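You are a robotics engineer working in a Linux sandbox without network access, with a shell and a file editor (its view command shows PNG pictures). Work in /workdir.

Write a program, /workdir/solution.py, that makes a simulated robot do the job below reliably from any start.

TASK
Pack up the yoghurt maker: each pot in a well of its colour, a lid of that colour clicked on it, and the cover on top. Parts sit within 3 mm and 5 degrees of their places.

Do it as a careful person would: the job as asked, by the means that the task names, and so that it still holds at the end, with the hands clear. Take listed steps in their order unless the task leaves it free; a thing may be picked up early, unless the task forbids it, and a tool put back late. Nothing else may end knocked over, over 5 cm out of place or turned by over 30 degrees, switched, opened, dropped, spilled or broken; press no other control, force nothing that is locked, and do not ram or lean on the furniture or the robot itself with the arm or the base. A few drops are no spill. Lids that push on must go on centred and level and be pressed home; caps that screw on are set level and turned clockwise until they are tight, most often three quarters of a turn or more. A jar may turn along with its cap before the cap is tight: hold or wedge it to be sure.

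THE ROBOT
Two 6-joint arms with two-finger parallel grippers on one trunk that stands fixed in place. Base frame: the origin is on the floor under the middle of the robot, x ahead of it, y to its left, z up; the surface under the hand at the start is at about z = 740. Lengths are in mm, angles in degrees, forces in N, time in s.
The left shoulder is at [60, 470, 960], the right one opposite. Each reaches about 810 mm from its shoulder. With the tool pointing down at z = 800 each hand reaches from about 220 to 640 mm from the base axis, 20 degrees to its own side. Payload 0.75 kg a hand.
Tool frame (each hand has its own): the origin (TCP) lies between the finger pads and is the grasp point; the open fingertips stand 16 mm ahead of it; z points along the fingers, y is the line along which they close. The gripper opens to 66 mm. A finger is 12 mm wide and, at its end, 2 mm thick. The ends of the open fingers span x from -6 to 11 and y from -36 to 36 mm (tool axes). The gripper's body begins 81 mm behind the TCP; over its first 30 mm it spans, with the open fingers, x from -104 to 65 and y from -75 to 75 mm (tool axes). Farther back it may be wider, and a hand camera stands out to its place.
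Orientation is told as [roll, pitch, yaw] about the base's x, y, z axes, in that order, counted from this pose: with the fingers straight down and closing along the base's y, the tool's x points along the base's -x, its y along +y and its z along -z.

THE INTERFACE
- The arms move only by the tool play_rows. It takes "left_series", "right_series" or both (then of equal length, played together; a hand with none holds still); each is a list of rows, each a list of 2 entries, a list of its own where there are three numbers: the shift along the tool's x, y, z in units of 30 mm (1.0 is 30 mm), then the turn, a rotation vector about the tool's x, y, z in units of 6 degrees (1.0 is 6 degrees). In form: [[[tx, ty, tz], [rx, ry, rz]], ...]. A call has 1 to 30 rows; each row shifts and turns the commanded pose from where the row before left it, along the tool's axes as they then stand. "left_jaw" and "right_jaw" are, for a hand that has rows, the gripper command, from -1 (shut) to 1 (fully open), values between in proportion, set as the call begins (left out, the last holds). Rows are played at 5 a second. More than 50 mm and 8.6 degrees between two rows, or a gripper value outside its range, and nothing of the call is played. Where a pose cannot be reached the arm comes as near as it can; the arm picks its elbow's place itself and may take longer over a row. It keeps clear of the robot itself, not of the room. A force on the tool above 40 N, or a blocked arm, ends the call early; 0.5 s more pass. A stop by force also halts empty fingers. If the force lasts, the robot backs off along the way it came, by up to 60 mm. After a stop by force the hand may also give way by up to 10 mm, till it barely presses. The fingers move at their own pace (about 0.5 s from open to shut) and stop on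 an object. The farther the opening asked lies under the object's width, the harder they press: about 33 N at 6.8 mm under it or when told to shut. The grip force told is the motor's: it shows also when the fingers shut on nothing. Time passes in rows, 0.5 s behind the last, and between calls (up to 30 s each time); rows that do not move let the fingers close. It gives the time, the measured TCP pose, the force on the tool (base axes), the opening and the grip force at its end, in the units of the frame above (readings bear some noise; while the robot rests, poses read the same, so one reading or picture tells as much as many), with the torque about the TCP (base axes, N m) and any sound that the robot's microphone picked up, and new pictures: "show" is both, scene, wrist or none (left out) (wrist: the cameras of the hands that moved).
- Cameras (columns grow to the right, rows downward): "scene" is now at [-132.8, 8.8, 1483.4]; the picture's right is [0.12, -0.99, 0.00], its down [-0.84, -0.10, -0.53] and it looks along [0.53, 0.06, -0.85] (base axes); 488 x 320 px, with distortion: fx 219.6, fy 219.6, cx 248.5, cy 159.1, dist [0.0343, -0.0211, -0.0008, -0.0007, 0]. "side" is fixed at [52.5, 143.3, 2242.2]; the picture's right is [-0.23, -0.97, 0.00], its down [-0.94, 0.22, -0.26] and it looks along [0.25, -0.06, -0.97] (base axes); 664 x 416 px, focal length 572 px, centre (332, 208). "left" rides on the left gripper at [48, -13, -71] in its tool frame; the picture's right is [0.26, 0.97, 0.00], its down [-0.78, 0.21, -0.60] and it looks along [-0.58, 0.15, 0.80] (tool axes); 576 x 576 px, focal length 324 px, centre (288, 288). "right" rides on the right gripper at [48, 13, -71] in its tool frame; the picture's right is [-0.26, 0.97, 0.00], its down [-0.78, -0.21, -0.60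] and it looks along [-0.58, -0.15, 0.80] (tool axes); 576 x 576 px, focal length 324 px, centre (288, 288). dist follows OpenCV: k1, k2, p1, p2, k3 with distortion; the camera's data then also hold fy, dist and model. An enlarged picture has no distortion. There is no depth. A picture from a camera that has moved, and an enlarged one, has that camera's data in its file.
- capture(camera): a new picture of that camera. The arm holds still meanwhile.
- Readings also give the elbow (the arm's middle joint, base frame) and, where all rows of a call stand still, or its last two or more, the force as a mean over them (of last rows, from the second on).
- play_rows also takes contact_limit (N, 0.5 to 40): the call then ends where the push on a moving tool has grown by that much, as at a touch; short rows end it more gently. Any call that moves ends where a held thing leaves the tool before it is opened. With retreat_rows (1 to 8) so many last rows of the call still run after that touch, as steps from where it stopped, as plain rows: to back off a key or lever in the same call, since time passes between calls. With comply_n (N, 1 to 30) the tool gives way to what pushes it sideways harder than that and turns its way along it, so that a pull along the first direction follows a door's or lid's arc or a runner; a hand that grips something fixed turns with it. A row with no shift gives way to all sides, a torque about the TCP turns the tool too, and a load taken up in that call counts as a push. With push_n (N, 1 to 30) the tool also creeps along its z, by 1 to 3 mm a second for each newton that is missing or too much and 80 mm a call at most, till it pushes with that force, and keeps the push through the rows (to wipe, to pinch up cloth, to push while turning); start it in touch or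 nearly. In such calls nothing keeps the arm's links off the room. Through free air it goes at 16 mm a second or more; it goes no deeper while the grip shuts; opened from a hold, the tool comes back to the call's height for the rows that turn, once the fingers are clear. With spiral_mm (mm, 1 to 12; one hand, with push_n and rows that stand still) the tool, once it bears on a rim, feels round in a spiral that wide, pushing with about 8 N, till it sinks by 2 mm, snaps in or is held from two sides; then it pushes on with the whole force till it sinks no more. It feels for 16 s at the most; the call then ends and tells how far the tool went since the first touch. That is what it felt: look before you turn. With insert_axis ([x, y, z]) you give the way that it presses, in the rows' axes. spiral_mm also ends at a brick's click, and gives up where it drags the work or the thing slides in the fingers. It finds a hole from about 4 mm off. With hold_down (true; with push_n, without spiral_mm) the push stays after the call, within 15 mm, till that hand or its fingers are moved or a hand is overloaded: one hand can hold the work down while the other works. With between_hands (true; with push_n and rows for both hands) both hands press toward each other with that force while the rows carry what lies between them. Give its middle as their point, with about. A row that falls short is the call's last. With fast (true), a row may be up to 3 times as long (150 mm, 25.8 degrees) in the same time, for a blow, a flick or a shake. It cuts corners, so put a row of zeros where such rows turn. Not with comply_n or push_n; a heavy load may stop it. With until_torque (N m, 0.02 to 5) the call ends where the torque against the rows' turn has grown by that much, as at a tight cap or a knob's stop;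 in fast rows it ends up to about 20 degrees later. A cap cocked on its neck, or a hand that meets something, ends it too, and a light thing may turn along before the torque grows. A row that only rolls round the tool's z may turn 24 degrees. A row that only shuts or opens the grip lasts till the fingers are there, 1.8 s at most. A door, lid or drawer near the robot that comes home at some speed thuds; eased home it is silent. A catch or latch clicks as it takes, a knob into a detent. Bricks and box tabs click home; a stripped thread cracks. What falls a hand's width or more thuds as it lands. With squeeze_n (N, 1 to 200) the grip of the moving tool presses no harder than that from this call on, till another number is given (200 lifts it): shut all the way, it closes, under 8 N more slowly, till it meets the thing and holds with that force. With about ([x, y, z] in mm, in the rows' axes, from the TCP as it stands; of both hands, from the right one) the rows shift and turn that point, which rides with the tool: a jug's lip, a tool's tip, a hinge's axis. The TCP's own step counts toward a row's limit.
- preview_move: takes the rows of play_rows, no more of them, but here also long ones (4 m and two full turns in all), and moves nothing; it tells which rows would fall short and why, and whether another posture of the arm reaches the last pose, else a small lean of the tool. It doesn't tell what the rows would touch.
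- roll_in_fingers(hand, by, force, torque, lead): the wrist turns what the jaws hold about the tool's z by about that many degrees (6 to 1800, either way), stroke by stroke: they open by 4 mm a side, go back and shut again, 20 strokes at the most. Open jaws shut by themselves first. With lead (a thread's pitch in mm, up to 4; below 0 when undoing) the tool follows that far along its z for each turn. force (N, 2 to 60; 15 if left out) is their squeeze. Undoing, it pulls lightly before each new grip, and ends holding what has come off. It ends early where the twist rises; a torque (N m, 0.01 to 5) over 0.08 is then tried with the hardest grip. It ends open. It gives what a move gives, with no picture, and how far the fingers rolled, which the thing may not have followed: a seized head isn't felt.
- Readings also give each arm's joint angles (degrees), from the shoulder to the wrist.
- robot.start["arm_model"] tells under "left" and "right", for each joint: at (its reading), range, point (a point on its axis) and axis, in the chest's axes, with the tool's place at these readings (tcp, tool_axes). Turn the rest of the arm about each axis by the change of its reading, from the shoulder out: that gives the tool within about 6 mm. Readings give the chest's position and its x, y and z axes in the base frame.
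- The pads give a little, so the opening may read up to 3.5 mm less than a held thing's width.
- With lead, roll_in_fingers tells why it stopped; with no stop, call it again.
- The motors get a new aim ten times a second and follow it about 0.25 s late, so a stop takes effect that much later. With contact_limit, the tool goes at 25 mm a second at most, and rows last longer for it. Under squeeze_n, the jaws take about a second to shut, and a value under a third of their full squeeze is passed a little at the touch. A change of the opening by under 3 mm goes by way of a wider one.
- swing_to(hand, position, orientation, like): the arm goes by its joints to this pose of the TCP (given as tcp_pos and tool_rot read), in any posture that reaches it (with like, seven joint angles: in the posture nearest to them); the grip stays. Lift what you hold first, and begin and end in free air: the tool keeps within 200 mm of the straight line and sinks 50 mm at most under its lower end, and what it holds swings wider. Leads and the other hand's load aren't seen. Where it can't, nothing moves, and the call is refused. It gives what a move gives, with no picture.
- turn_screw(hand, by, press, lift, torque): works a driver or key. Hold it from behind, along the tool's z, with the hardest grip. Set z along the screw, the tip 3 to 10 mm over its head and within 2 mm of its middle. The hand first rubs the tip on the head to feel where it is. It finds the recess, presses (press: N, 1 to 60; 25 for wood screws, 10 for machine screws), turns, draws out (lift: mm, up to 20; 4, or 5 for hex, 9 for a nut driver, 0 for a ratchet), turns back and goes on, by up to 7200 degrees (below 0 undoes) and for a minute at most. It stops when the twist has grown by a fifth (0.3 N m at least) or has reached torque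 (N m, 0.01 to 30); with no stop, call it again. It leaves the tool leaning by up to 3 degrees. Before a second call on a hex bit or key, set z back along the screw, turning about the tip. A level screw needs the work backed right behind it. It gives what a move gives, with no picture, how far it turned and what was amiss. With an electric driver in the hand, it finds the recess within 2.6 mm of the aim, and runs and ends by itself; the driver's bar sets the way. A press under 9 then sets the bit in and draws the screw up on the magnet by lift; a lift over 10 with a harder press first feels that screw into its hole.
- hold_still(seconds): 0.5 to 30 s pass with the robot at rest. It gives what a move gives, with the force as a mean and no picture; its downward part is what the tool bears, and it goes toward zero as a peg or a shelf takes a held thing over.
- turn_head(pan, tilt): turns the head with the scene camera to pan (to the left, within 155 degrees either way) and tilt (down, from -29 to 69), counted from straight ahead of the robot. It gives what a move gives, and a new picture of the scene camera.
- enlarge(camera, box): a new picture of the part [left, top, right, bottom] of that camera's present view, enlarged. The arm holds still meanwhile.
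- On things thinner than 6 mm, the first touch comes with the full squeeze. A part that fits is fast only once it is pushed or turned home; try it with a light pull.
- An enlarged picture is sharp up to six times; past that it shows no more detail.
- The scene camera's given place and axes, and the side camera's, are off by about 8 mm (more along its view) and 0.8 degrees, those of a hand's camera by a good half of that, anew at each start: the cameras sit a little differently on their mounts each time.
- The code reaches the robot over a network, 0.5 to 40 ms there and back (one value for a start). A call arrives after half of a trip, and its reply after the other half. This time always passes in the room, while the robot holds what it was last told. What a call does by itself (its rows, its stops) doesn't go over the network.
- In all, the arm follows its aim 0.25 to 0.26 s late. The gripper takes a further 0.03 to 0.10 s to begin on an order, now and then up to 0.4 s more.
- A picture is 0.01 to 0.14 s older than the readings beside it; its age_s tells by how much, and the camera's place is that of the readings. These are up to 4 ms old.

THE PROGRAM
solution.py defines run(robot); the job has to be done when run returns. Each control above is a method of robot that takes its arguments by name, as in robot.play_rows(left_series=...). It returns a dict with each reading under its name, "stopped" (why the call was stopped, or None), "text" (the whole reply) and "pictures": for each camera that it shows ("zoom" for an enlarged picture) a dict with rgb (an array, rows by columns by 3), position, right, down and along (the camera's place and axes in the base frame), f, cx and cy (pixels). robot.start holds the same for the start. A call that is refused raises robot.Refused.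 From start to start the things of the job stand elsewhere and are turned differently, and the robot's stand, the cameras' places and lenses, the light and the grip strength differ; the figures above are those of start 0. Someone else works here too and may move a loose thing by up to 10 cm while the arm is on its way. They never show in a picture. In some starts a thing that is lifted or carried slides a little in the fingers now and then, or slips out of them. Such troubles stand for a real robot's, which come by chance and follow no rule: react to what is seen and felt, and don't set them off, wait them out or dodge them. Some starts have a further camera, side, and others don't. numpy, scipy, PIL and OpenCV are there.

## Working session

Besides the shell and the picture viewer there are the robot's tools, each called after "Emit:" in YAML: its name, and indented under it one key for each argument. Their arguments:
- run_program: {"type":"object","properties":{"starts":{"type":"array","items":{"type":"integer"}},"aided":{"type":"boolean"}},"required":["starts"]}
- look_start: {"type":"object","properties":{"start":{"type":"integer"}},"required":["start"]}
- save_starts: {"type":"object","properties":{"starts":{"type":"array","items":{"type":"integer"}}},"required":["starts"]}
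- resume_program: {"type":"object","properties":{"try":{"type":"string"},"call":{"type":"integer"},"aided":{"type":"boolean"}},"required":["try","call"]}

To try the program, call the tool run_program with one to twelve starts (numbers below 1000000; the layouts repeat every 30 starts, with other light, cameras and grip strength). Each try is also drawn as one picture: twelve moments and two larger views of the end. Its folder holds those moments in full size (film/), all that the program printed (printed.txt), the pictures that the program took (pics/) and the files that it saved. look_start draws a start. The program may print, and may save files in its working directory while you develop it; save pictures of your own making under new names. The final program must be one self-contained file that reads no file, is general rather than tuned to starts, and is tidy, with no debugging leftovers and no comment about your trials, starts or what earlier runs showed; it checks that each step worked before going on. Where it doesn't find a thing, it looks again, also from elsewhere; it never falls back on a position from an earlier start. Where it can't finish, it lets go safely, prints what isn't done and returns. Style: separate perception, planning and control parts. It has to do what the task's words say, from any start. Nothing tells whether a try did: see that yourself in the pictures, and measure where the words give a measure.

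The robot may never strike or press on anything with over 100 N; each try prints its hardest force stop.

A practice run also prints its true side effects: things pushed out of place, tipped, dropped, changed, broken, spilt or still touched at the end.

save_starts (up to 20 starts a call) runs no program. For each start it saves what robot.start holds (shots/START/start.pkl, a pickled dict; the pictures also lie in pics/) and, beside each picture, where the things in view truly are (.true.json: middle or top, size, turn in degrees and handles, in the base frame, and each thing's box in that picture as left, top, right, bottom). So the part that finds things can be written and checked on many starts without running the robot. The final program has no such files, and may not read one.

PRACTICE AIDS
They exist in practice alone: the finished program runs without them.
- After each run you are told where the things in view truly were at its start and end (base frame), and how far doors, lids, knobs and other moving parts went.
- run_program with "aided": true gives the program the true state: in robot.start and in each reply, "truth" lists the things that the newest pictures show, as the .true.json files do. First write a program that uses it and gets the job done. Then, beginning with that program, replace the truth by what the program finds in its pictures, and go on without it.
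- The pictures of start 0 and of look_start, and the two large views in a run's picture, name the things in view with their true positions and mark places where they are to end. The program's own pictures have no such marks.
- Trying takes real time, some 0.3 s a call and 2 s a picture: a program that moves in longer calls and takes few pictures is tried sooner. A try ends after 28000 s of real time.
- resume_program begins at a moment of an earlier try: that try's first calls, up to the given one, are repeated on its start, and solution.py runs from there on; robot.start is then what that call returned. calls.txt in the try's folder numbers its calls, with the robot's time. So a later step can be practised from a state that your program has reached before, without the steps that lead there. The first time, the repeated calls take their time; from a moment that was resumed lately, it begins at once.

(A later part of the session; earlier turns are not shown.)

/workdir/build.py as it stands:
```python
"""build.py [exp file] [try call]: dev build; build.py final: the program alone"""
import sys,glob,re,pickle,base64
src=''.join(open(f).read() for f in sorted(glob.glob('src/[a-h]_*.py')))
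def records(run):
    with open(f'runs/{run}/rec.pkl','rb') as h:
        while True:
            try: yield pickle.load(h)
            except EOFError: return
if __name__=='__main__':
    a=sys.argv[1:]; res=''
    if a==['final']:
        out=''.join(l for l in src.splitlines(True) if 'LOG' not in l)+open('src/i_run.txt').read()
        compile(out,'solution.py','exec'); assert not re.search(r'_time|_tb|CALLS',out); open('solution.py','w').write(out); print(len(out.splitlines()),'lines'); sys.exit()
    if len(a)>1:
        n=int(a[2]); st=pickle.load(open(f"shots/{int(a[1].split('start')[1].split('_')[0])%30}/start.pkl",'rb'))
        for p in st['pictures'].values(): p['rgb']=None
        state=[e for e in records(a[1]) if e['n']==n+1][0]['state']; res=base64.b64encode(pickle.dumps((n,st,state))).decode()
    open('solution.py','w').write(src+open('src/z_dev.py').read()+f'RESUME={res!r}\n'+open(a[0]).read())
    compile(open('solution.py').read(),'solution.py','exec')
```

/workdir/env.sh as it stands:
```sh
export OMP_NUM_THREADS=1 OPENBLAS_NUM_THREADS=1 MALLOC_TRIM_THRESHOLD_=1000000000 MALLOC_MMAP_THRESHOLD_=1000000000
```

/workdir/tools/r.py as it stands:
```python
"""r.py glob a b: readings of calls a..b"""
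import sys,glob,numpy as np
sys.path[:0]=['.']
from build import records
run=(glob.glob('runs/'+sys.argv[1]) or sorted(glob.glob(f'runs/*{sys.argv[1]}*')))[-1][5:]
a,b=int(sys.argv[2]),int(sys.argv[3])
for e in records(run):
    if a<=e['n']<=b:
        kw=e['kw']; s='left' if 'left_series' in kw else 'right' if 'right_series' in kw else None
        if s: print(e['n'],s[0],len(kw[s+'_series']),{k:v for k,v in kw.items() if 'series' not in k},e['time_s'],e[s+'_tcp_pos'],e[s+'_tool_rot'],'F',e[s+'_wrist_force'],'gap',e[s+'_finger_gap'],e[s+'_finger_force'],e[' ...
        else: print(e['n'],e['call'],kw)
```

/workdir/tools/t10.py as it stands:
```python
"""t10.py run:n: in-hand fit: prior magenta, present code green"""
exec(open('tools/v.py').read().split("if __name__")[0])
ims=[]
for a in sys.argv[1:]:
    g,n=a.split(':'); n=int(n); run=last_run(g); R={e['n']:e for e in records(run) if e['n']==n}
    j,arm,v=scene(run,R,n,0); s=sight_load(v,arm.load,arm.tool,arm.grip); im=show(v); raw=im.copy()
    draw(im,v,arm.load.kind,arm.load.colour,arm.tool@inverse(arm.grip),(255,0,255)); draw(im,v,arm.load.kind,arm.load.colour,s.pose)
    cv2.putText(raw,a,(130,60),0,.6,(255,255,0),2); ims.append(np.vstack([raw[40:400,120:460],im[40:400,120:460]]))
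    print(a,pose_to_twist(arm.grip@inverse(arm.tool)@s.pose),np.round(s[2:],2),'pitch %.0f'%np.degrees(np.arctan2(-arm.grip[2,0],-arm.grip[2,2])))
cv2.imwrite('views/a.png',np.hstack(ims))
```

Emit:
run_program:
  starts: [166,167,168,169,170,171,172,173,174,175,176,177]

```text
start 166: the program ran to its end; ended at 861 s after 479 calls; force stops 0; side effects: none; picture: runs/040_start166/film.png
truly, at the start (base frame, mm): yoghurt maker base middle [495.0, 253.0, 767.0], turned -176.0 degrees; yoghurt pot middle [314.0, 169.0, 774.0], turned 138.0 degrees; yoghurt pot middle [614.0, -83.0, 779.0], turned -106.0 degrees; yoghurt pot middle [503.0, 78.0, 782.0], turned 121.0 degrees; yoghurt pot middle [625.0, 59.0, 774.0], turned -135.0 degrees; yoghurt pot middle [525.0, -209.0, 780.0], turned 154.0 degrees; yoghurt pot middle [514.0, -89.0, 782.0], turned 96.0 degrees; clear cover middle [526.0, 512.0, 790.0], turned 72.0 degrees; pot lid middle [338.0, 440.0, 756.0], turned 141.0 degrees; pot lid middle [307.0, 16.0, 756.0], turned 91.0 degrees; pot lid middle [299.0, 627.0, 756.0], turned 87.0 degrees; pot lid middle [404.0, 34.0, 756.0], turned 145.0 degrees; pot lid middle [371.0, -294.0, 748.0], turned -12.0 degrees; pot lid middle [310.0, 325.0, 748.0], turned -79.0 degrees; parts board middle [445.0, -57.0, 744.0], turned -89.0 degrees
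truly, at the end (base frame, mm): yoghurt maker base middle [495.0, 253.0, 767.0], turned -176.0 degrees; yoghurt pot middle [561.0, 297.0, 796.0], turned 139.0 degrees; yoghurt pot middle [428.0, 209.0, 796.0], turned -77.0 degrees; yoghurt pot middle [568.0, 219.0, 796.0], turned 135.0 degrees; yoghurt pot middle [422.0, 287.0, 796.0], turned -39.0 degrees; yoghurt pot middle [498.0, 214.0, 796.0], turned 101.0 degrees; yoghurt pot middle [492.0, 291.0, 796.0], turned 134.0 degrees; clear cover middle [494.0, 254.0, 828.0], turned 4.0 degrees; pot lid middle [561.0, 297.0, 830.0], turned 138.0 degrees; pot lid middle [492.0, 291.0, 830.0], turned 140.0 degrees; pot lid middle [422.0, 287.0, 830.0], turned 67.0 degrees; pot lid middle [568.0, 219.0, 830.0], turned 170.0 degrees; pot lid middle [498.0, 214.0, 830.0], turned -23.0 degrees; pot lid middle [428.0, 209.0, 830.0], turned -144.0 degrees; parts board middle [434.0, 522.0, 744.0], turned -91.0 degrees

start 167: the program ran to its end; ended at 843 s after 458 calls; force stops 0; side effects: none; picture: runs/040_start167/film.png
truly, at the start (base frame, mm): yoghurt maker base middle [469.0, 80.0, 767.0], turned -90.0 degrees; yoghurt pot middle [521.0, -421.0, 774.0], turned -159.0 degrees; yoghurt pot middle [700.0, -361.0, 774.0], turned 82.0 degrees; yoghurt pot middle [303.0, 65.0, 774.0], turned -73.0 degrees; yoghurt pot middle [455.0, -209.0, 782.0], turned 26.0 degrees; yoghurt pot middle [572.0, -219.0, 782.0], turned 42.0 degrees; yoghurt pot middle [618.0, -69.0, 774.0], turned -103.0 degrees; clear cover middle [540.0, 440.0, 788.0], turned -71.0 degrees; pot lid middle [306.0, 371.0, 756.0], turned 22.0 degrees; pot lid middle [333.0, -152.0, 756.0], turned -178.0 degrees; pot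 lid middle [363.0, 460.0, 756.0], turned 160.0 degrees; pot lid middle [372.0, -464.0, 748.0], turned -9.0 degrees; pot lid middle [312.0, -273.0, 756.0], turned -156.0 degrees; pot lid middle [311.0, 253.0, 756.0], turned 150.0 degrees; parts board middle [449.0, -210.0, 744.0], turned -90.0 degrees; parts board middle [435.0, 367.0, 744.0], turned -91.0 degrees
truly, at the end (base frame, mm): yoghurt maker base middle [469.0, 80.0, 767.0], turned -90.0 degrees; yoghurt pot middle [431.0, 150.0, 796.0], turned -93.0 degrees; yoghurt pot middle [508.0, 10.0, 796.0], turned 130.0 degrees; yoghurt pot middle [429.0, 10.0, 796.0], turned -65.0 degrees; yoghurt pot middle [508.0, 151.0, 796.0], turned 61.0 degrees; yoghurt pot middle [507.0, 81.0, 796.0], turned 66.0 degrees; yoghurt pot middle [430.0, 81.0, 796.0], turned -82.0 degrees; clear cover middle [468.0, 81.0, 828.0], turned -90.0 degrees; pot lid middle [507.0, 81.0, 830.0], turned 85.0 degrees; pot lid middle [508.0, 10.0, 830.0], turned -155.0 degrees; pot lid middle [429.0, 10.0, 830.0], turned 110.0 degrees; pot lid middle [508.0, 151.0, 830.0], turned 49.0 degrees; pot lid middle [431.0, 150.0, 830.0], turned -51.0 degrees; pot lid middle [430.0, 81.0, 830.0], turned 145.0 degrees; parts board middle [435.0, 366.0, 744.0], turned -91.0 degrees

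start 168: the program ran to its end; ended at 829 s after 419 calls; force stops 0; side effects: none; picture: runs/040_start168/film.png
truly, at the start (base frame, mm): yoghurt maker base middle [519.0, 230.0, 767.0], turned -90.0 degrees; yoghurt pot middle [624.0, 21.0, 782.0], turned -172.0 degrees; yoghurt pot middle [638.0, -60.0, 780.0], turned -4.0 degrees; yoghurt pot middle [665.0, 155.0, 774.0], turned 107.0 degrees; yoghurt pot middle [642.0, -193.0, 779.0], turned 119.0 degrees; yoghurt pot middle [348.0, 180.0, 774.0], turned 82.0 degrees; yoghurt pot middle [524.0, -6.0, 782.0], turned 112.0 degrees; clear cover middle [580.0, 612.0, 789.0], turned 19.0 degrees; pot lid middle [374.0, 518.0, 756.0], turned 145.0 degrees; pot lid middle [356.0, 88.0, 754.0], turned -121.0 degrees; pot lid middle [398.0, 421.0, 756.0], turned -139.0 degrees; pot lid middle [409.0, -62.0, 756.0], turned -26.0 degrees; pot lid middle [381.0, -202.0, 754.0], turned 101.0 degrees; pot lid middle [668.0, 265.0, 748.0], turned -102.0 degrees; parts board middle [481.0, -50.0, 744.0], turned -91.0 degrees
truly, at the end (base frame, mm): yoghurt maker base middle [519.0, 230.0, 767.0], turned -90.0 degrees; yoghurt pot middle [479.0, 300.0, 796.0], turned 134.0 degrees; yoghurt pot middle [479.0, 230.0, 796.0], turned 93.0 degrees; yoghurt pot middle [479.0, 160.0, 796.0], turned 139.0 degrees; yoghurt pot middle [558.0, 300.0, 796.0], turned 171.0 degrees; yoghurt pot middle [558.0, 231.0, 796.0], turned 81.0 degrees; yoghurt pot middle [558.0, 160.0, 796.0], turned 126.0 degrees; clear cover middle [519.0, 230.0, 828.0], turned -90.0 degrees; pot lid middle [558.0, 231.0, 830.0], turned 101.0 degrees; pot lid middle [558.0, 160.0, 830.0], turned -100.0 degrees; pot lid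 middle [558.0, 300.0, 830.0], turned -169.0 degrees; pot lid middle [479.0, 160.0, 830.0], turned -6.0 degrees; pot lid middle [479.0, 300.0, 830.0], turned 11.0 degrees; pot lid middle [479.0, 230.0, 830.0], turned -113.0 degrees

start 169: the program ran to its end; ended at 901 s after 491 calls; force stops 0; side effects: none; picture: runs/040_start169/film.png
truly, at the start (base frame, mm): yoghurt maker base middle [470.0, 77.0, 767.0], turned -91.0 degrees; yoghurt pot middle [397.0, -513.0, 774.0], turned -139.0 degrees; yoghurt pot middle [620.0, 108.0, 774.0], turned -36.0 degrees; yoghurt pot middle [419.0, -148.0, 782.0], turned 175.0 degrees; yoghurt pot middle [519.0, -453.0, 774.0], turned 10.0 degrees; yoghurt pot middle [635.0, -77.0, 774.0], turned -173.0 degrees; yoghurt pot middle [726.0, -262.0, 774.0], turned -36.0 degrees; clear cover middle [516.0, 356.0, 790.0], turned -72.0 degrees; pot lid middle [331.0, 383.0, 756.0], turned 68.0 degrees; pot lid middle [334.0, -133.0, 756.0], turned 5.0 degrees; pot lid middle [380.0, 633.0, 748.0], turned -19.0 degrees; pot lid middle [346.0, -221.0, 756.0], turned 1.0 degrees; pot lid middle [504.0, -124.0, 756.0], turned -145.0 degrees; pot lid middle [308.0, 238.0, 753.0], turned 14.0 degrees; parts board middle [449.0, -210.0, 744.0], turned -90.0 degrees; parts board middle [447.0, 370.0, 744.0], turned -92.0 degrees
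truly, at the end (base frame, mm): yoghurt maker base middle [470.0, 77.0, 767.0], turned -91.0 degrees; yoghurt pot middle [510.0, 76.0, 796.0], turned 36.0 degrees; yoghurt pot middle [508.0, 7.0, 796.0], turned -49.0 degrees; yoghurt pot middle [429.0, 7.0, 796.0], turned -175.0 degrees; yoghurt pot middle [511.0, 146.0, 796.0], turned 54.0 degrees; yoghurt pot middle [433.0, 148.0, 796.0], turned 174.0 degrees; yoghurt pot middle [431.0, 78.0, 796.0], turned 3.0 degrees; clear cover middle [469.0, 77.0, 828.0], turned -91.0 degrees; pot lid middle [510.0, 76.0, 830.0], turned -35.0 degrees; pot lid middle [508.0, 7.0, 830.0], turned 26.0 degrees; pot lid middle [511.0, 146.0, 830.0], turned -51.0 degrees; pot lid middle [429.0, 7.0, 830.0], turned 52.0 degrees; pot lid middle [433.0, 148.0, 830.0], turned 157.0 degrees; pot lid middle [431.0, 78.0, 830.0], turned -19.0 degrees; parts board middle [447.0, 370.0, 744.0], turned -92.0 degrees
Setback: the red pot does not go into its place.

start 170: the program ran to its end; ended at 810 s after 437 calls; force stops 0; side effects: none; picture: runs/040_start170/film.png
truly, at the start (base frame, mm): yoghurt maker base middle [456.0, 232.0, 767.0], turned -84.0 degrees; yoghurt pot middle [718.0, -151.0, 774.0], turned -73.0 degrees; yoghurt pot middle [472.0, 20.0, 782.0], turned 150.0 degrees; yoghurt pot middle [613.0, 45.0, 779.0], turned 79.0 degrees; yoghurt pot middle [459.0, -113.0, 782.0], turned -64.0 degrees; yoghurt pot middle [690.0, -65.0, 774.0], turned 73.0 degrees; yoghurt pot middle [623.0, 178.0, 774.0], turned -161.0 degrees; clear cover middle [513.0, 567.0, 790.0], turned -112.0 degrees; pot lid middle [344.0, 520.0, 756.0], turned -90.0 degrees; pot lid middle [345.0, -8.0, 756.0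], turned -178.0 degrees; pot lid middle [312.0, 618.0, 756.0], turned 165.0 degrees; pot lid middle [343.0, -222.0, 752.0], turned 174.0 degrees; pot lid middle [485.0, -232.0, 748.0], turned -152.0 degrees; pot lid middle [344.0, 428.0, 756.0], turned -90.0 degrees; parts board middle [449.0, -60.0, 744.0], turned -90.0 degrees
truly, at the end (base frame, mm): yoghurt maker base middle [456.0, 232.0, 767.0], turned -84.0 degrees; yoghurt pot middle [493.0, 236.0, 796.0], turned -80.0 degrees; yoghurt pot middle [502.0, 166.0, 796.0], turned 164.0 degrees; yoghurt pot middle [424.0, 158.0, 796.0], turned 138.0 degrees; yoghurt pot middle [486.0, 306.0, 796.0], turned -130.0 degrees; yoghurt pot middle [409.0, 298.0, 796.0], turned 146.0 degrees; yoghurt pot middle [417.0, 227.0, 796.0], turned -157.0 degrees; clear cover middle [455.0, 232.0, 828.0], turned 96.0 degrees; pot lid middle [493.0, 236.0, 830.0], turned -107.0 degrees; pot lid middle [502.0, 166.0, 830.0], turned -143.0 degrees; pot lid middle [424.0, 158.0, 830.0], turned 103.0 degrees; pot lid middle [486.0, 306.0, 830.0], turned -79.0 degrees; pot lid middle [409.0, 298.0, 830.0], turned -88.0 degrees; pot lid middle [417.0, 227.0, 830.0], turned -126.0 degrees; parts board middle [449.0, 520.0, 744.0], turned -90.0 degrees

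start 171: the program ran to its end; ended at 924 s after 492 calls; force stops 0; side effects: none; picture: runs/040_start171/film.png
truly, at the start (base frame, mm): yoghurt maker base middle [519.0, 130.0, 767.0], turned -90.0 degrees; yoghurt pot middle [499.0, -252.0, 782.0], turned -90.0 degrees; yoghurt pot middle [762.0, -261.0, 774.0], turned 66.0 degrees; yoghurt pot middle [599.0, -382.0, 774.0], turned -43.0 degrees; yoghurt pot middle [594.0, -252.0, 782.0], turned -90.0 degrees; yoghurt pot middle [368.0, -115.0, 782.0], turned 165.0 degrees; yoghurt pot middle [687.0, -160.0, 774.0], turned 61.0 degrees; clear cover middle [550.0, 412.0, 790.0], turned -91.0 degrees; pot lid middle [403.0, 316.0, 756.0], turned 82.0 degrees; pot lid middle [492.0, -85.0, 756.0], turned -174.0 degrees; pot lid middle [397.0, 480.0, 756.0], turned -178.0 degrees; pot lid middle [531.0, -163.0, 756.0], turned 175.0 degrees; pot lid middle [381.0, -316.0, 753.0], turned 175.0 degrees; pot lid middle [365.0, 93.0, 748.0], turned -65.0 degrees; parts board middle [499.0, -160.0, 744.0], turned -90.0 degrees
truly, at the end (base frame, mm): yoghurt maker base middle [519.0, 130.0, 767.0], turned -90.0 degrees; yoghurt pot middle [479.0, 200.0, 796.0], turned -49.0 degrees; yoghurt pot middle [480.0, 130.0, 796.0], turned 86.0 degrees; yoghurt pot middle [558.0, 200.0, 796.0], turned -93.0 degrees; yoghurt pot middle [480.0, 60.0, 796.0], turned -62.0 degrees; yoghurt pot middle [558.0, 131.0, 796.0], turned -168.0 degrees; yoghurt pot middle [559.0, 60.0, 796.0], turned 102.0 degrees; clear cover middle [520.0, 130.0, 828.0], turned -90.0 degrees; pot lid middle [558.0, 131.0, 830.0], turned 51.0 degrees; pot lid middle [480.0, 130.0, 830.0], turned -148.0 degrees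; pot lid middle [480.0, 60.0, 830.0], turned 136.0 degrees; pot lid middle [558.0, 200.0, 830.0], turned -149.0 degrees; pot lid middle [479.0, 200.0, 830.0], turned 164.0 degrees; pot lid middle [559.0, 60.0, 830.0], turned -74.0 degrees

start 172: the program ran to its end; ended at 833 s after 452 calls; force stops 0; side effects: none; picture: runs/040_start172/film.png
truly, at the start (base frame, mm): yoghurt maker base middle [469.0, 180.0, 767.0], turned -90.0 degrees; yoghurt pot middle [698.0, -166.0, 774.0], turned -41.0 degrees; yoghurt pot middle [638.0, 0.0, 774.0], turned -93.0 degrees; yoghurt pot middle [444.0, -82.0, 782.0], turned 180.0 degrees; yoghurt pot middle [616.0, -364.0, 774.0], turned 119.0 degrees; yoghurt pot middle [616.0, 133.0, 774.0], turned 162.0 degrees; yoghurt pot middle [423.0, -332.0, 774.0], turned 12.0 degrees; clear cover middle [555.0, 549.0, 788.0], turned 6.0 degrees; pot lid middle [316.0, 523.0, 756.0], turned 159.0 degrees; pot lid middle [329.0, -94.0, 756.0], turned -118.0 degrees; pot lid middle [344.0, 708.0, 748.0], turned 137.0 degrees; pot lid middle [317.0, 207.0, 748.0], turned 83.0 degrees; pot lid middle [593.0, -91.0, 755.0], turned -21.0 degrees; pot lid middle [319.0, 295.0, 748.0], turned -50.0 degrees; parts board middle [449.0, 470.0, 744.0], turned -90.0 degrees; parts board middle [443.0, -105.0, 744.0], turned -89.0 degrees
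truly, at the end (base frame, mm): yoghurt maker base middle [469.0, 180.0, 767.0], turned -90.0 degrees; yoghurt pot middle [429.0, 249.0, 796.0], turned 84.0 degrees; yoghurt pot middle [430.0, 180.0, 796.0], turned 14.0 degrees; yoghurt pot middle [430.0, 110.0, 796.0], turned -169.0 degrees; yoghurt pot middle [508.0, 250.0, 796.0], turned -167.0 degrees; yoghurt pot middle [508.0, 181.0, 796.0], turned 160.0 degrees; yoghurt pot middle [509.0, 110.0, 796.0], turned 54.0 degrees; clear cover middle [468.0, 181.0, 828.0], turned -90.0 degrees; pot lid middle [508.0, 181.0, 830.0], turned 114.0 degrees; pot lid middle [509.0, 110.0, 830.0], turned -93.0 degrees; pot lid middle [508.0, 250.0, 830.0], turned 101.0 degrees; pot lid middle [430.0, 110.0, 830.0], turned 65.0 degrees; pot lid middle [429.0, 249.0, 830.0], turned 105.0 degrees; pot lid middle [430.0, 180.0, 830.0], turned -24.0 degrees; parts board middle [449.0, 470.0, 744.0], turned -90.0 degrees

start 173: the program ran to its end; ended at 758 s after 405 calls; force stops 0; side effects: none; picture: runs/040_start173/film.png
truly, at the start (base frame, mm): yoghurt maker base middle [469.0, 280.0, 767.0], turned -90.0 degrees; yoghurt pot middle [364.0, 6.0, 782.0], turned 132.0 degrees; yoghurt pot middle [361.0, -206.0, 774.0], turned -44.0 degrees; yoghurt pot middle [625.0, 306.0, 774.0], turned 111.0 degrees; yoghurt pot middle [374.0, 103.0, 782.0], turned -105.0 degrees; yoghurt pot middle [580.0, 100.0, 782.0], turned -91.0 degrees; yoghurt pot middle [324.0, -92.0, 782.0], turned 118.0 degrees; clear cover middle [511.0, 662.0, 790.0], turned 112.0 degrees; pot lid middle [334.0, 581.0, 756.0], turned -106.0 degrees; pot lid middle [457.0, 102.0, 756.0], turned 19.0 degrees; pot lid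 middle [335.0, 725.0, 753.0], turned -91.0 degrees; pot lid middle [456.0, 16.0, 756.0], turned 78.0 degrees; pot lid middle [556.0, -180.0, 752.0], turned 90.0 degrees; pot lid middle [531.0, 447.0, 756.0], turned -99.0 degrees; parts board middle [444.0, -11.0, 744.0], turned -93.0 degrees
truly, at the end (base frame, mm): yoghurt maker base middle [469.0, 280.0, 767.0], turned -90.0 degrees; yoghurt pot middle [507.0, 280.0, 796.0], turned 147.0 degrees; yoghurt pot middle [429.0, 280.0, 796.0], turned -31.0 degrees; yoghurt pot middle [429.0, 210.0, 796.0], turned 152.0 degrees; yoghurt pot middle [508.0, 350.0, 796.0], turned -90.0 degrees; yoghurt pot middle [429.0, 350.0, 796.0], turned -104.0 degrees; yoghurt pot middle [508.0, 210.0, 796.0], turned 148.0 degrees; clear cover middle [469.0, 280.0, 828.0], turned -90.0 degrees; pot lid middle [507.0, 280.0, 830.0], turned -161.0 degrees; pot lid middle [508.0, 210.0, 830.0], turned 51.0 degrees; pot lid middle [429.0, 210.0, 830.0], turned -159.0 degrees; pot lid middle [508.0, 350.0, 830.0], turned 93.0 degrees; pot lid middle [429.0, 350.0, 830.0], turned 131.0 degrees; pot lid middle [429.0, 280.0, 830.0], turned -63.0 degrees
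Setback: the left arm was stopped: stopped in row 12 (left hand): the held thing left the tool; the commanded pose is now the measured one.

start 174: the program ran to its end; ended at 915 s after 493 calls; force stops 0; side effects: none; picture: runs/040_start174/film.png
truly, at the start (base frame, mm): yoghurt maker base middle [517.0, 180.0, 767.0], turned -96.0 degrees; yoghurt pot middle [621.0, -176.0, 778.0], turned 177.0 degrees; yoghurt pot middle [702.0, -248.0, 774.0], turned 149.0 degrees; yoghurt pot middle [320.0, 96.0, 774.0], turned 155.0 degrees; yoghurt pot middle [404.0, -340.0, 774.0], turned -113.0 degrees; yoghurt pot middle [467.0, -126.0, 782.0], turned -74.0 degrees; yoghurt pot middle [361.0, -5.0, 782.0], turned 123.0 degrees; clear cover middle [572.0, 515.0, 790.0], turned 8.0 degrees; pot lid middle [339.0, 360.0, 756.0], turned 46.0 degrees; pot lid middle [565.0, -95.0, 756.0], turned -100.0 degrees; pot lid middle [388.0, 603.0, 756.0], turned -99.0 degrees; pot lid middle [320.0, -211.0, 756.0], turned -14.0 degrees; pot lid middle [596.0, -281.0, 748.0], turned 94.0 degrees; pot lid middle [338.0, 271.0, 748.0], turned -11.0 degrees; parts board middle [449.0, -110.0, 744.0], turned -90.0 degrees
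truly, at the end (base frame, mm): yoghurt maker base middle [517.0, 180.0, 767.0], turned -96.0 degrees; yoghurt pot middle [555.0, 176.0, 796.0], turned -148.0 degrees; yoghurt pot middle [478.0, 185.0, 796.0], turned -174.0 degrees; yoghurt pot middle [563.0, 247.0, 796.0], turned 157.0 degrees; yoghurt pot middle [472.0, 114.0, 796.0], turned 32.0 degrees; yoghurt pot middle [485.0, 254.0, 796.0], turned -51.0 degrees; yoghurt pot middle [550.0, 106.0, 796.0], turned 144.0 degrees; clear cover middle [516.0, 181.0, 828.0], turned -96.0 degrees; pot lid middle [555.0, 176.0, 830.0], turned 76.0 degrees; pot lid middle [478.0, 185.0, 830.0], turned -61.0 degrees; pot lid middle [563.0, 247.0, 830.0], turned -147.0 degrees; pot lid middle [472.0, 114.0, 830.0], turned -37.0 degrees; pot lid middle [485.0, 254.0, 830.0], turned 73.0 degrees; pot lid middle [550.0, 106.0, 830.0], turned 50.0 degrees; parts board middle [449.0, 470.0, 744.0], turned -90.0 degrees
Setback: the right hand has come down on something.

start 175: the program ran to its end; ended at 717 s after 381 calls; force stops 0; side effects: none; picture: runs/040_start175/film.png
truly, at the start (base frame, mm): yoghurt maker base middle [412.0, 81.0, 767.0], turned 90.0 degrees; yoghurt pot middle [378.0, -440.0, 774.0], turned -83.0 degrees; yoghurt pot middle [520.0, -296.0, 782.0], turned -78.0 degrees; yoghurt pot middle [560.0, 75.0, 774.0], turned 3.0 degrees; yoghurt pot middle [611.0, -457.0, 774.0], turned 150.0 degrees; yoghurt pot middle [581.0, -2.0, 774.0], turned -12.0 degrees; yoghurt pot middle [700.0, -233.0, 774.0], turned 133.0 degrees; clear cover middle [550.0, 366.0, 790.0], turned -86.0 degrees; pot lid middle [314.0, 351.0, 756.0], turned 95.0 degrees; pot lid middle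 [422.0, -207.0, 756.0], turned 109.0 degrees; pot lid middle [456.0, 570.0, 748.0], turned 178.0 degrees; pot lid middle [343.0, -110.0, 756.0], turned 120.0 degrees; pot lid middle [328.0, -223.0, 756.0], turned -171.0 degrees; pot lid middle [602.0, 160.0, 748.0], turned -164.0 degrees; parts board middle [426.0, -204.0, 744.0], turned -89.0 degrees; parts board middle [441.0, 363.0, 744.0], turned -88.0 degrees
truly, at the end (base frame, mm): yoghurt maker base middle [412.0, 81.0, 767.0], turned 90.0 degrees; yoghurt pot middle [450.0, 11.0, 796.0], turned 10.0 degrees; yoghurt pot middle [373.0, 151.0, 796.0], turned 33.0 degrees; yoghurt pot middle [373.0, 10.0, 796.0], turned -24.0 degrees; yoghurt pot middle [451.0, 151.0, 796.0], turned -167.0 degrees; yoghurt pot middle [373.0, 81.0, 796.0], turned -11.0 degrees; yoghurt pot middle [452.0, 80.0, 796.0], turned 167.0 degrees; clear cover middle [412.0, 81.0, 828.0], turned -90.0 degrees; pot lid middle [373.0, 81.0, 830.0], turned 89.0 degrees; pot lid middle [373.0, 151.0, 830.0], turned -125.0 degrees; pot lid middle [451.0, 151.0, 830.0], turned 175.0 degrees; pot lid middle [373.0, 10.0, 830.0], turned 125.0 degrees; pot lid middle [450.0, 11.0, 830.0], turned -113.0 degrees; pot lid middle [452.0, 80.0, 830.0], turned 150.0 degrees
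Setback: the right arm was stopped: stopped in row 11 (right hand): the held thing left the tool; the commanded pose is now the measured one.

start 176: the program ran to its end; ended at 765 s after 420 calls; force stops 0; side effects: none; picture: runs/040_start176/film.png
truly, at the start (base frame, mm): yoghurt maker base middle [392.0, 133.0, 767.0], turned 92.0 degrees; yoghurt pot middle [530.0, -390.0, 774.0], turned 16.0 degrees; yoghurt pot middle [537.0, -190.0, 782.0], turned 161.0 degrees; yoghurt pot middle [556.0, 107.0, 774.0], turned 66.0 degrees; yoghurt pot middle [428.0, -136.0, 782.0], turned 128.0 degrees; yoghurt pot middle [674.0, -174.0, 774.0], turned -153.0 degrees; yoghurt pot middle [433.0, -306.0, 780.0], turned -58.0 degrees; clear cover middle [495.0, 492.0, 790.0], turned -84.0 degrees; pot lid middle [344.0, 420.0, 756.0], turned -90.0 degrees; pot lid middle [542.0, 231.0, 748.0], turned 89.0 degrees; pot lid middle [317.0, 521.0, 756.0], turned 159.0 degrees; pot lid middle [511.0, -49.0, 756.0], turned -108.0 degrees; pot lid middle [363.0, -406.0, 748.0], turned 143.0 degrees; pot lid middle [344.0, 328.0, 756.0], turned -90.0 degrees; parts board middle [441.0, -154.0, 744.0], turned -91.0 degrees; parts board middle [449.0, 420.0, 744.0], turned -90.0 degrees
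truly, at the end (base frame, mm): yoghurt maker base middle [392.0, 133.0, 767.0], turned 92.0 degrees; yoghurt pot middle [352.0, 131.0, 796.0], turned 89.0 degrees; yoghurt pot middle [430.0, 134.0, 796.0], turned -165.0 degrees; yoghurt pot middle [427.0, 205.0, 796.0], turned 66.0 degrees; yoghurt pot middle [356.0, 61.0, 796.0], turned 148.0 degrees; yoghurt pot middle [433.0, 65.0, 796.0], turned -125.0 degrees; yoghurt pot middle [349.0, 201.0, 796.0], turned -27.0 degrees; clear cover middle [391.0, 133.0, 828.0], turned -88.0 degrees; pot lid middle [433.0, 65.0, 830.0], turned -127.0 degrees; pot lid middle [349.0, 201.0, 830.0], turned 72.0 degrees; pot lid middle [356.0, 61.0, 830.0], turned 135.0 degrees; pot lid middle [427.0, 205.0, 830.0], turned -128.0 degrees; pot lid middle [352.0, 131.0, 830.0], turned 6.0 degrees; pot lid middle [430.0, 134.0, 830.0], turned -105.0 degrees; parts board middle [449.0, 420.0, 744.0], turned -90.0 degrees

start 177: the program ran to its end; ended at 744 s after 397 calls; force stops 0; side effects: none; picture: runs/040_start177/film.png
truly, at the start (base frame, mm): yoghurt maker base middle [351.0, 161.0, 767.0], turned 3.0 degrees; yoghurt pot middle [545.0, 13.0, 774.0], turned 42.0 degrees; yoghurt pot middle [483.0, -286.0, 782.0], turned -87.0 degrees; yoghurt pot middle [562.0, 135.0, 774.0], turned 86.0 degrees; yoghurt pot middle [383.0, -249.0, 782.0], turned -1.0 degrees; yoghurt pot middle [627.0, -293.0, 774.0], turned 109.0 degrees; yoghurt pot middle [673.0, -187.0, 774.0], turned -77.0 degrees; clear cover middle [447.0, 420.0, 790.0], turned -90.0 degrees; pot lid middle [547.0, 230.0, 748.0], turned -141.0 degrees; pot lid middle [325.0, -152.0, 756.0], turned 62.0 degrees; pot lid middle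 [294.0, 512.0, 756.0], turned -90.0 degrees; pot lid middle [445.0, -449.0, 748.0], turned 74.0 degrees; pot lid middle [444.0, -60.0, 756.0], turned -92.0 degrees; pot lid middle [278.0, 629.0, 748.0], turned 95.0 degrees; parts board middle [383.0, -147.0, 744.0], turned -93.0 degrees; parts board middle [399.0, 420.0, 744.0], turned -90.0 degrees
truly, at the end (base frame, mm): yoghurt maker base middle [351.0, 161.0, 767.0], turned 3.0 degrees; yoghurt pot middle [349.0, 200.0, 796.0], turned 73.0 degrees; yoghurt pot middle [352.0, 122.0, 796.0], turned -49.0 degrees; yoghurt pot middle [423.0, 126.0, 796.0], turned 76.0 degrees; yoghurt pot middle [279.0, 197.0, 796.0], turned 42.0 degrees; yoghurt pot middle [284.0, 118.0, 796.0], turned 141.0 degrees; yoghurt pot middle [420.0, 204.0, 796.0], turned -20.0 degrees; clear cover middle [351.0, 161.0, 828.0], turned 3.0 degrees; pot lid middle [284.0, 118.0, 830.0], turned -152.0 degrees; pot lid middle [420.0, 204.0, 830.0], turned 114.0 degrees; pot lid middle [423.0, 126.0, 830.0], turned -144.0 degrees; pot lid middle [279.0, 197.0, 830.0], turned 50.0 degrees; pot lid middle [349.0, 200.0, 830.0], turned -82.0 degrees; pot lid middle [352.0, 122.0, 830.0], turned 48.0 degrees; parts board middle [399.0, 420.0, 744.0], turned -90.0 degrees
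```

```bash
cd /workdir; grep -H "  rim \|  cover " runs/040*/log.txt | sed 's/runs.040_start//;s/.log.txt//' | cut -c1-100; ./S 040 | grep -v "MOVE\|END \[\]" | cut -c1-150
```

```text
166:437   rim [ 0.06 -0.1   0.39 -8.71  7.6   7.65] -0.74
166:450   cover [-0.31 -0.39 -0.08  0.16 -0.62  5.54] 5.25
166:463   rim [-0.02 -0.29  0.16 -5.77  7.89  7.39] -1.01
166:473   cover [-0.13 -0.3  -0.15 -0.66  0.31  0.75] 0.55
167:443   rim [-0.38 -0.28  0.24 -8.69 -9.61  8.15] -1.06
167:452   cover [ 0.39  0.02  0.18 -0.4   0.46  0.68] 0.51
168:404   rim [ 0.43 -0.13 -0.2  -8.31 -6.75  7.62] -0.75
168:413   cover [ 0.43 -0.24 -0.1   1.04  1.66  0.25] 0.35
169:476   rim [ 0.27 -0.26  0.07 -7.26 -8.01  7.51] -1.12
169:485   cover [ 0.03  0.11 -0.13 -0.65 -1.04  0.23] 0.23
170:421   rim [ 0.14 -0.24 -0.15 -6.69 -6.6   6.89] -1.52
170:431   cover [-0.05 -0.05 -0.05 -0.38  0.25  0.3 ] 0.20
171:475   rim [ 0.26 -0.25 -0.37 -8.07 -7.41  8.44] 0.04
171:486   cover [ 0.34 -0.25  0.11  1.55  0.69  0.87] 0.28
172:436   rim [ 0.33 -0.13  0.11 -7.77 -5.62  7.04] -1.35
172:446   cover [ 0.13 -0.04  0.01 -0.15  0.53  0.37] 0.06
173:388   rim [ 0.22 -0.09 -0.03 -6.12 -7.85  7.37] -1.05
173:399   cover [ 0.23 -0.09  0.07  0.01  0.89  0.7 ] 0.49
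174:477   rim [ 0.62 -0.12  0.13 -8.69 -6.    7.77] -0.43
174:487   cover [-0.09  0.27 -0.2  -0.39 -1.06  0.07] 0.06
175:364   rim [ 0.29 -0.29 -0.39 -6.43 -6.69  7.28] -1.13
175:375   cover [ 0.3  -0.19  0.01  0.64  0.71  0.63] 0.51
176:405   rim [ 0.33 -0.03 -0.12 -6.94 -7.28  6.69] -1.61
176:414   cover [ 0.13 -0.14  0.08  0.07  0.5   0.34] 0.35
177:381   rim [-0.39 -0.41 -0.02 -5.49  5.98  8.35] -0.03
177:391   cover [-0.09 -0.33  0.07  0.36 -0.94  0.54] 0.44
== 040_start166
 95 gap 52.90 [1.23 0.33 0.67] [ 526.22 -191.84 745.09] 15.87
139 look 0.4s 0 LOST blue pot
160 in hand [-0.02 -1.53 0. 1.43 0.28 -4.12] (0.93 0.96) 52.40
183 in hand [ 0.12 -3.96 0.01 3.58 -0.49 -5.16] (0.92 0.65) 52.30
255 enter [ 2.83 -0.85 7.18]
313 look 0.6s 1 red lid [35. 54.9 -4.9] tilt 6
335 enter [ 2.61 -1.51 7.5 ]
399 in hand [ 0.07 -0.87 -0. 0.29 0.24 -3.24] (0.82 0.96) 55.70
437 rim [ 0.06 -0.1 0.39 -8.71 7.6 7.65] -0.74
439 step [-6.4 -5.76 14.15]
444 step [-5.26 -6.17 4.76]
445 step [0.36 1.16 4.23]
446 step [0.19 0.83 3.22]
447 step [0.63 1.5 4.8 ]
448 step [1.58 2.05 7.16]
450 cover [-0.31 -0.39 -0.08 0.16 -0.62 5.54] 5.25
452 in hand [-0.01 0.04 -0.04 -0.05 0.06 -5.12] (0.76 0.92) 13.60
463 rim [-0.02 -0.29 0.16 -5.77 7.89 7.39] -1.01
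464 step [-5.35 -7.08 15.87]
467 step [-5.26 -4.81 3.65]
468 step [0.79 1.68 1.45]
469 step [1.3 2.02 1.44]
470 step [1.44 2.28 1.45]
471 step [0.28 1.9 1.39]
== 040_start167
194 enter [ 1.58 2.94 22.52]
443 rim [-0.38 -0.28 0.24 -8.69 -9.61 8.15] -1.06
444 step [-5.25 -6.17 15.62]
446 step [-5.71 -6.15 2.46]
447 step [1.37 2.44 2.1 ]
448 step [1.56 2.48 1.59]
449 step [1.58 2.81 1.63]
450 step [1.44 2. 1.83]
== 040_start168
 39 12 things
 47 survey [] 1
160 look 0.5s 1 UNSEEN yellow pot
162 gap 53.20 [1.19 0.79 0.77] [632.87 -56.3 747.87] 18.31
264 settled 7 [0.45 0.43 0.47]
348 in hand [ 5.92 -11.68 0. 2.38 0.89 1.87] (0.82 1.00) 56.30
393 in hand [-0.07 2.46 -0.07 -3.85 0.5 1.99] (0.76 0.88) 13.10
404 rim [ 0.43 -0.13 -0.2 -8.31 -6.75 7.62] -0.75
405 step [-6.43 -5.24 15.7 ]
407 step [-4.66 -6.27 2.97]
408 step [1.45 2.9 1.23]
409 step [1.74 2.88 1.14]
410 step [1.5 3.29 1.35]
411 step [1.54 2.52 1.15]
413 cover [ 0.43 -0.24 -0.1 1.04 1.66 0.25] 0.35
== 040_start169
 54 enter [ 1.75 -1.32 21.8 ]
 68 look 0.9s 1 red pot [-20. 51.2 0.9]
 87 floor [ 2.52 4.2 10.2 ]
100 floor [0.58 1.98 8.03]
106 enter [ 3.03 4.78 33.13]
111 floor [1.19 1.93 8.7 ]
111 SETBACK the red pot does not go into its place
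116 look 0.4s 3
129 look 0.5s 4 red pot [ 0.4 0.8 -9.1]
229 floor [ 0.91 -0.88 2.91]
398 settled 7 [-1.04 0.21 -1.27]
399 enter [ 3.13 -1.33 10.4 ]
476 rim [ 0.27 -0.26 0.07 -7.26 -8.01 7.51] -1.12
477 step [-5.73 -5.96 15.78]
479 step [-5.5 -5.93 3.06]
480 step [1.63 2.16 2.14]
481 step [1.16 1.6 1.67]
482 step [0.94 1.44 1.03]
483 step [0.88 0.96 1.54]
== 040_start170
 36 12 things
 44 survey [] 1
121 in hand [ 0.32 9.99 -0.03 -4.54 0.83 -9.26] (0.76 0.73) 53.20
186 look 0.4s 0 UNSEEN red pot
278 in hand [-0.12 0.28 -0. -0.56 0.24 -3.02] (0.83 0.84) 55.60
421 rim [ 0.14 -0.24 -0.15 -6.69 -6.6 6.89] -1.52
424 step [-5.59 -6.02 12.73]
425 step [-5.05 -5.99 4.8 ]
426 step [0.69 1.96 1.01]
427 step [0.78 1.89 0.61]
428 step [ 0.61 1.95 -0.28]
429 step [0.26 1.22 0.04]
== 040_start171
177 gap 53.00 [0.55 1. 4.59] [ 766.07 -260.87 742.67] 0.12
352 enter [ 1.73 -1.18 7.38]
396 enter [ 1.07 -0.84 7.17]
475 rim [ 0.26 -0.25 -0.37 -8.07 -7.41 8.44] 0.04
478 step [-6.91 -7.05 12.43]
480 step [-6.58 -7.29 1.29]
481 step [1.32 1.96 1.36]
482 step [1.62 1.82 1.13]
483 step [1.75 2.17 1.3 ]
484 step [1.03 2. 1.2 ]
486 cover [ 0.34 -0.25 0.11 1.55 0.69 0.87] 0.28
== 040_start172
 72 enter [ 1.85 -2.3 21.74]
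161 floor [-0.18 0.39 2.67]
436 rim [ 0.33 -0.13 0.11 -7.77 -5.62 7.04] -1.35
438 step [-6.14 -4.79 14.83]
440 step [-5.87 -6.24 2.76]
441 step [1.83 2.72 1.85]
442 step [1.57 2.94 1.18]
443 step [1.38 2.79 0.16]
444 step [1.05 0.71 0.29]
== 040_start173
 48 SETBACK the left arm was stopped: stopped in row 12 (left hand): the held thing left the tool; the commanded pose is now the measured one
 54 look 1.2s 8 yellow pot [-62.3 -40.8 -1. ]
328 in hand [-0.11 -4.15 0. 0.68 -0.17 -0.28] (0.85 0.97) 56.40
364 look 0.3s 2 UNSEEN blue lid blue lid [ 0.3 -0.1 0.1]
388 rim [ 0.22 -0.09 -0.03 -6.12 -7.85 7.37] -1.05
392 step [-7.1 -6.19 13.02]
393 step [-6.57 -6.86 3.3 ]
394 step [-0.08 2.66 1.22]
395 step [0.04 2.87 0.47]
396 step [0.13 2.97 0.16]
397 step [0.45 1.74 1.14]
== 040_start174
 40 12 things
 48 survey [] 1
148 in hand [-0.44 -2.73 -0.04 3.29 -1.01 -1.52] (0.89 0.66) 52.50
323 SETBACK the right hand has come down on something
380 in hand [-0.04 -0.52 -0. 1.32 -0.21 -5.61] (0.86 0.97) 55.80
477 rim [ 0.62 -0.12 0.13 -8.69 -6. 7.77] -0.43
480 step [-5.44 -5.13 14.04]
481 step [-6.03 -6.92 2.64]
482 step [1.53 1.33 0.7 ]
483 step [ 1.21 0.89 -0.71]
484 step [ 1.16 0.95 -1.35]
485 step [ 1.58 -0.23 -0.7 ]
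== 040_start175
 52 settled 6 [ 1.51 -0.42 -0.23]
154 SETBACK the right arm was stopped: stopped in row 11 (right hand): the held thing left the tool; the commanded pose is now the measured one
160 look 1.8s 3 red pot [ 57.9 -33.7 -1.3]
218 enter [1.74 1.89 7.09]
285 enter [ 0.97 -0.59 7.15]
364 rim [ 0.29 -0.29 -0.39 -6.43 -6.69 7.28] -1.13
367 step [-5.59 -5.94 13.49]
369 step [-7.01 -6.3 1.89]
370 step [1.93 1.5 1.78]
371 step [1.89 1.62 1.57]
372 step [1.83 1.51 0.9 ]
373 step [1.03 1.53 1.48]
== 040_start176
186 gap 53.00 [-0.25 0.16 -1.15] [ 433.33 -298.21 748.25] 17.78
263 enter [-0.26 -2.08 7.64]
300 look 0.5s 1 blue lid [-42.3 -26.6 -4.4] tilt 16
405 rim [ 0.33 -0.03 -0.12 -6.94 -7.28 6.69] -1.61
406 step [-5.23 -6.4 15.18]
408 step [-6.81 -7. 3.06]
409 step [0.92 2.02 0.36]
410 step [ 0.09 2.22 -1.16]
411 step [ 0.57 1.59 -1.45]
412 step [1.16 1.67 0.01]
== 040_start177
381 rim [-0.39 -0.41 -0.02 -5.49 5.98 8.35] -0.03
384 step [-6.64 -5.45 12.75]
385 step [-6.74 -5.38 2.59]
386 step [1.28 1.21 1.39]
387 step [-0.78 1.17 -2.17]
388 step [ 0.6 1.24 -0.72]
389 step [0.65 1.36 0.43]
```

```bash
cd /workdir && . ./env.sh && awk '$1>=63 && $1<=150' runs/040_start169/log.txt | cut -c1-150; echo; awk '$1>=310 && $1<=336' runs/040_start174/log.txt | cut -c1-150; python tools/r.py 040_start174 316 324 | cut -c1-150; python tools/t10.py 040_start169:77 040_start169:79 040_start169:89 040_start169:91 040_start169:102 040_start169:104 2>&1 | tail -3
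```

```text
 65   look 0.2s 1 red pot [-0.9  0.7  0.5]
 68   look 0.9s 1 red pot [-20.   51.2   0.9]
 68 MOVE right red pot 1 False 8.20 -40.00
 70   look 0.3s 1 red pot [-1.7  0.6  5.6]
 73   look 0.3s 1 red pot [-0.1  0.2 -0.5]
 76   gap 53.40 [-1.48 -0.52 -0.48] [ 396.63 -517.7   745.03] 0.00
 79   in hand [ 0.05 -2.77 -0.    2.88 -0.08  2.23] (0.93 0.70) 53.40
 79   look 0.2s 1 base [ 0.  -0.4  0.5]
 81   in hand [ 0.04 -0.51 -0.    0.52  0.05  0.11] (0.94 0.71) 53.40
 81   look 0.2s 1 base [-0.  -0.   0.3]
 83   settled 1 [ 0.2 -0.5 -2.3]
 84   enter [ 0.01 -1.33 12.51]
 87   floor [ 2.52  4.2  10.2 ]
 89   in hand [-0.04 -0.66 -0.   -0.4  -0.08 -0.36] (0.95 0.70) 53.30
 89   look 0.3s 2 base [ 0.   0.2 -0.3]
 91   in hand [-0.04 -0.13 -0.    0.19 -0.02  0.12] (0.95 0.66) 53.30
 91   look 0.2s 1 base [0.  0.1 0.3]
 96   settled 4 [-0.64  0.45 -0.78]
 97   enter [-0.81 -1.49 11.31]
100   floor [0.58 1.98 8.03]
102   in hand [ 0.03  0.46  0.    0.99 -0.07  0.49] (0.94 0.72) 53.30
102   look 0.2s 1 base [-0.   0.2 -0.1]
104   in hand [ 0.06  0.22  0.   -0.2   0.05 -0.02] (0.94 0.73) 53.30
104   look 0.1s 1 base [ 0.2 -0.3 -0.1]
105   settled 0 [-0.08  0.33  1.32]
106   enter [ 3.03  4.78 33.13]
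111   floor [1.19 1.93 8.7 ]
111 SETBACK the red pot does not go into its place
116   in hand [ 0.01 -1.28 -0.    1.51 -0.02  0.71] (0.93 0.68) 52.40
116   look 0.4s 3
121   settled 4 [0.07 1.02 1.45]
129   look 0.5s 4 red pot [ 0.4  0.8 -9.1]
129 MOVE left red pot 1 False 1.07 15.00
133   look 0.4s 3 red pot [ 0.5 -0.5 -0.8]
136   look 0.4s 2 red pot [-0.3  0.3  0.1]
140   gap 53.20 [0.06 1.1  0.3 ] [330.39 151.83 739.23] 0.02
142   in hand [ 0.07 -0.08  0.    0.44  0.38  0.32] (0.92 0.96) 53.20
142   look 0.3s 1 base [ 0.4 -1.1  0.1]
144   in hand [ 0.03 -0.02  0.    0.04  0.04 -0.02] (0.92 0.96) 53.20
144   look 0.3s 1 base [-0.   0.1  0.1]
149   settled 4 [-0.74  0.24 -2.16]
150   enter [-0.03 -0.33 18.31]

312   look 0.3s 2 blue lid [ 0.4  0.3 -0.2]
312   left [-0.    0.   61.78 -0.38  0.15 -0.  ] True
312 MOVE right blue lid None ([370. -60. 748.] 0.00) 7.43 -0.00
315   look 0.2s 2 blue lid [ 1.6  1.  -3.5] tilt 4
318   look 0.2s 1 blue lid [ 1.3 -0.8 -0.5] tilt 4
323 SETBACK the right hand has come down on something
326 MOVE right blue lid None ([370. -60. 748.] 0.00) 7.69 -10.00
328   look 0.2s 1 blue lid [-1.1  1.4  1.3]
331   look 0.2s 1 blue lid [-0.6 -0.2 -0.1]
333   gap 56.00 [-1.15 -0.62 -0.04] [ 317.83 -211.5   745.47] 0.02
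335   in hand [ 0.   -0.69 -0.   -0.74 -0.26 -0.16] (0.86 1.00) 56.00
335   look 0.1s 0
336   settled 0 [ 0.01  0.35 -0.17]
316 r 4 {'right_jaw': 1.0} 602.0 [321.2, -205.1, 864.4] [3.0, -0.4, 31.4] F [0.3, 0.4, 3.0] gap 65.6 0.0  
317 r 6 {} 603.8 [320.9, -206.5, 792.7] [0.3, -3.5, 30.3] F [1.3, 1.3, 3.5] gap 65.6 0.1  
318 r 1 {'show': 'wrist'} 604.5 [320.7, -206.6, 792.6] [0.3, -3.5, 30.4] F [1.6, 0.8, 3.0] gap 65.6 0.1  
319 r 5 {} 606.3 [323.5, -211.2, 791.7] [6.3, -2.3, 30.5] F [0.0, 1.4, 1.2] gap 65.6 0.2  
320 r 2 {} 607.2 [323.5, -211.2, 793.6] [6.4, -1.4, 31.1] F [-5.0, -2.8, 1.8] gap 65.6 0.0  
321 r 2 {} 608.1 [324.5, -210.2, 793.2] [6.5, -1.5, 31.1] F [-5.2, -3.6, 2.8] gap 65.6 0.1  
322 r 5 {} 609.7 [325.6, -207.4, 768.4] [7.0, -1.8, 31.0] F [-3.8, -2.8, 7.7] gap 65.6 0.0  
323 r 2 {} 610.6 [325.7, -207.5, 768.3] [7.0, -1.8, 31.0] F [-5.7, -4.2, 12.9] gap 65.7 0.1  
324 l 4 {'left_jaw': 1.0} 611.9 [359.1, 472.4, 1180.1] [0.5, -26.2, 0.6] F [0.7, -0.4, 0.4] gap 65.6 0.0  
            ~~~~~^^^^^^^^^^^
  File "<string>", line 8, in scene
IndexError: list index out of range
```

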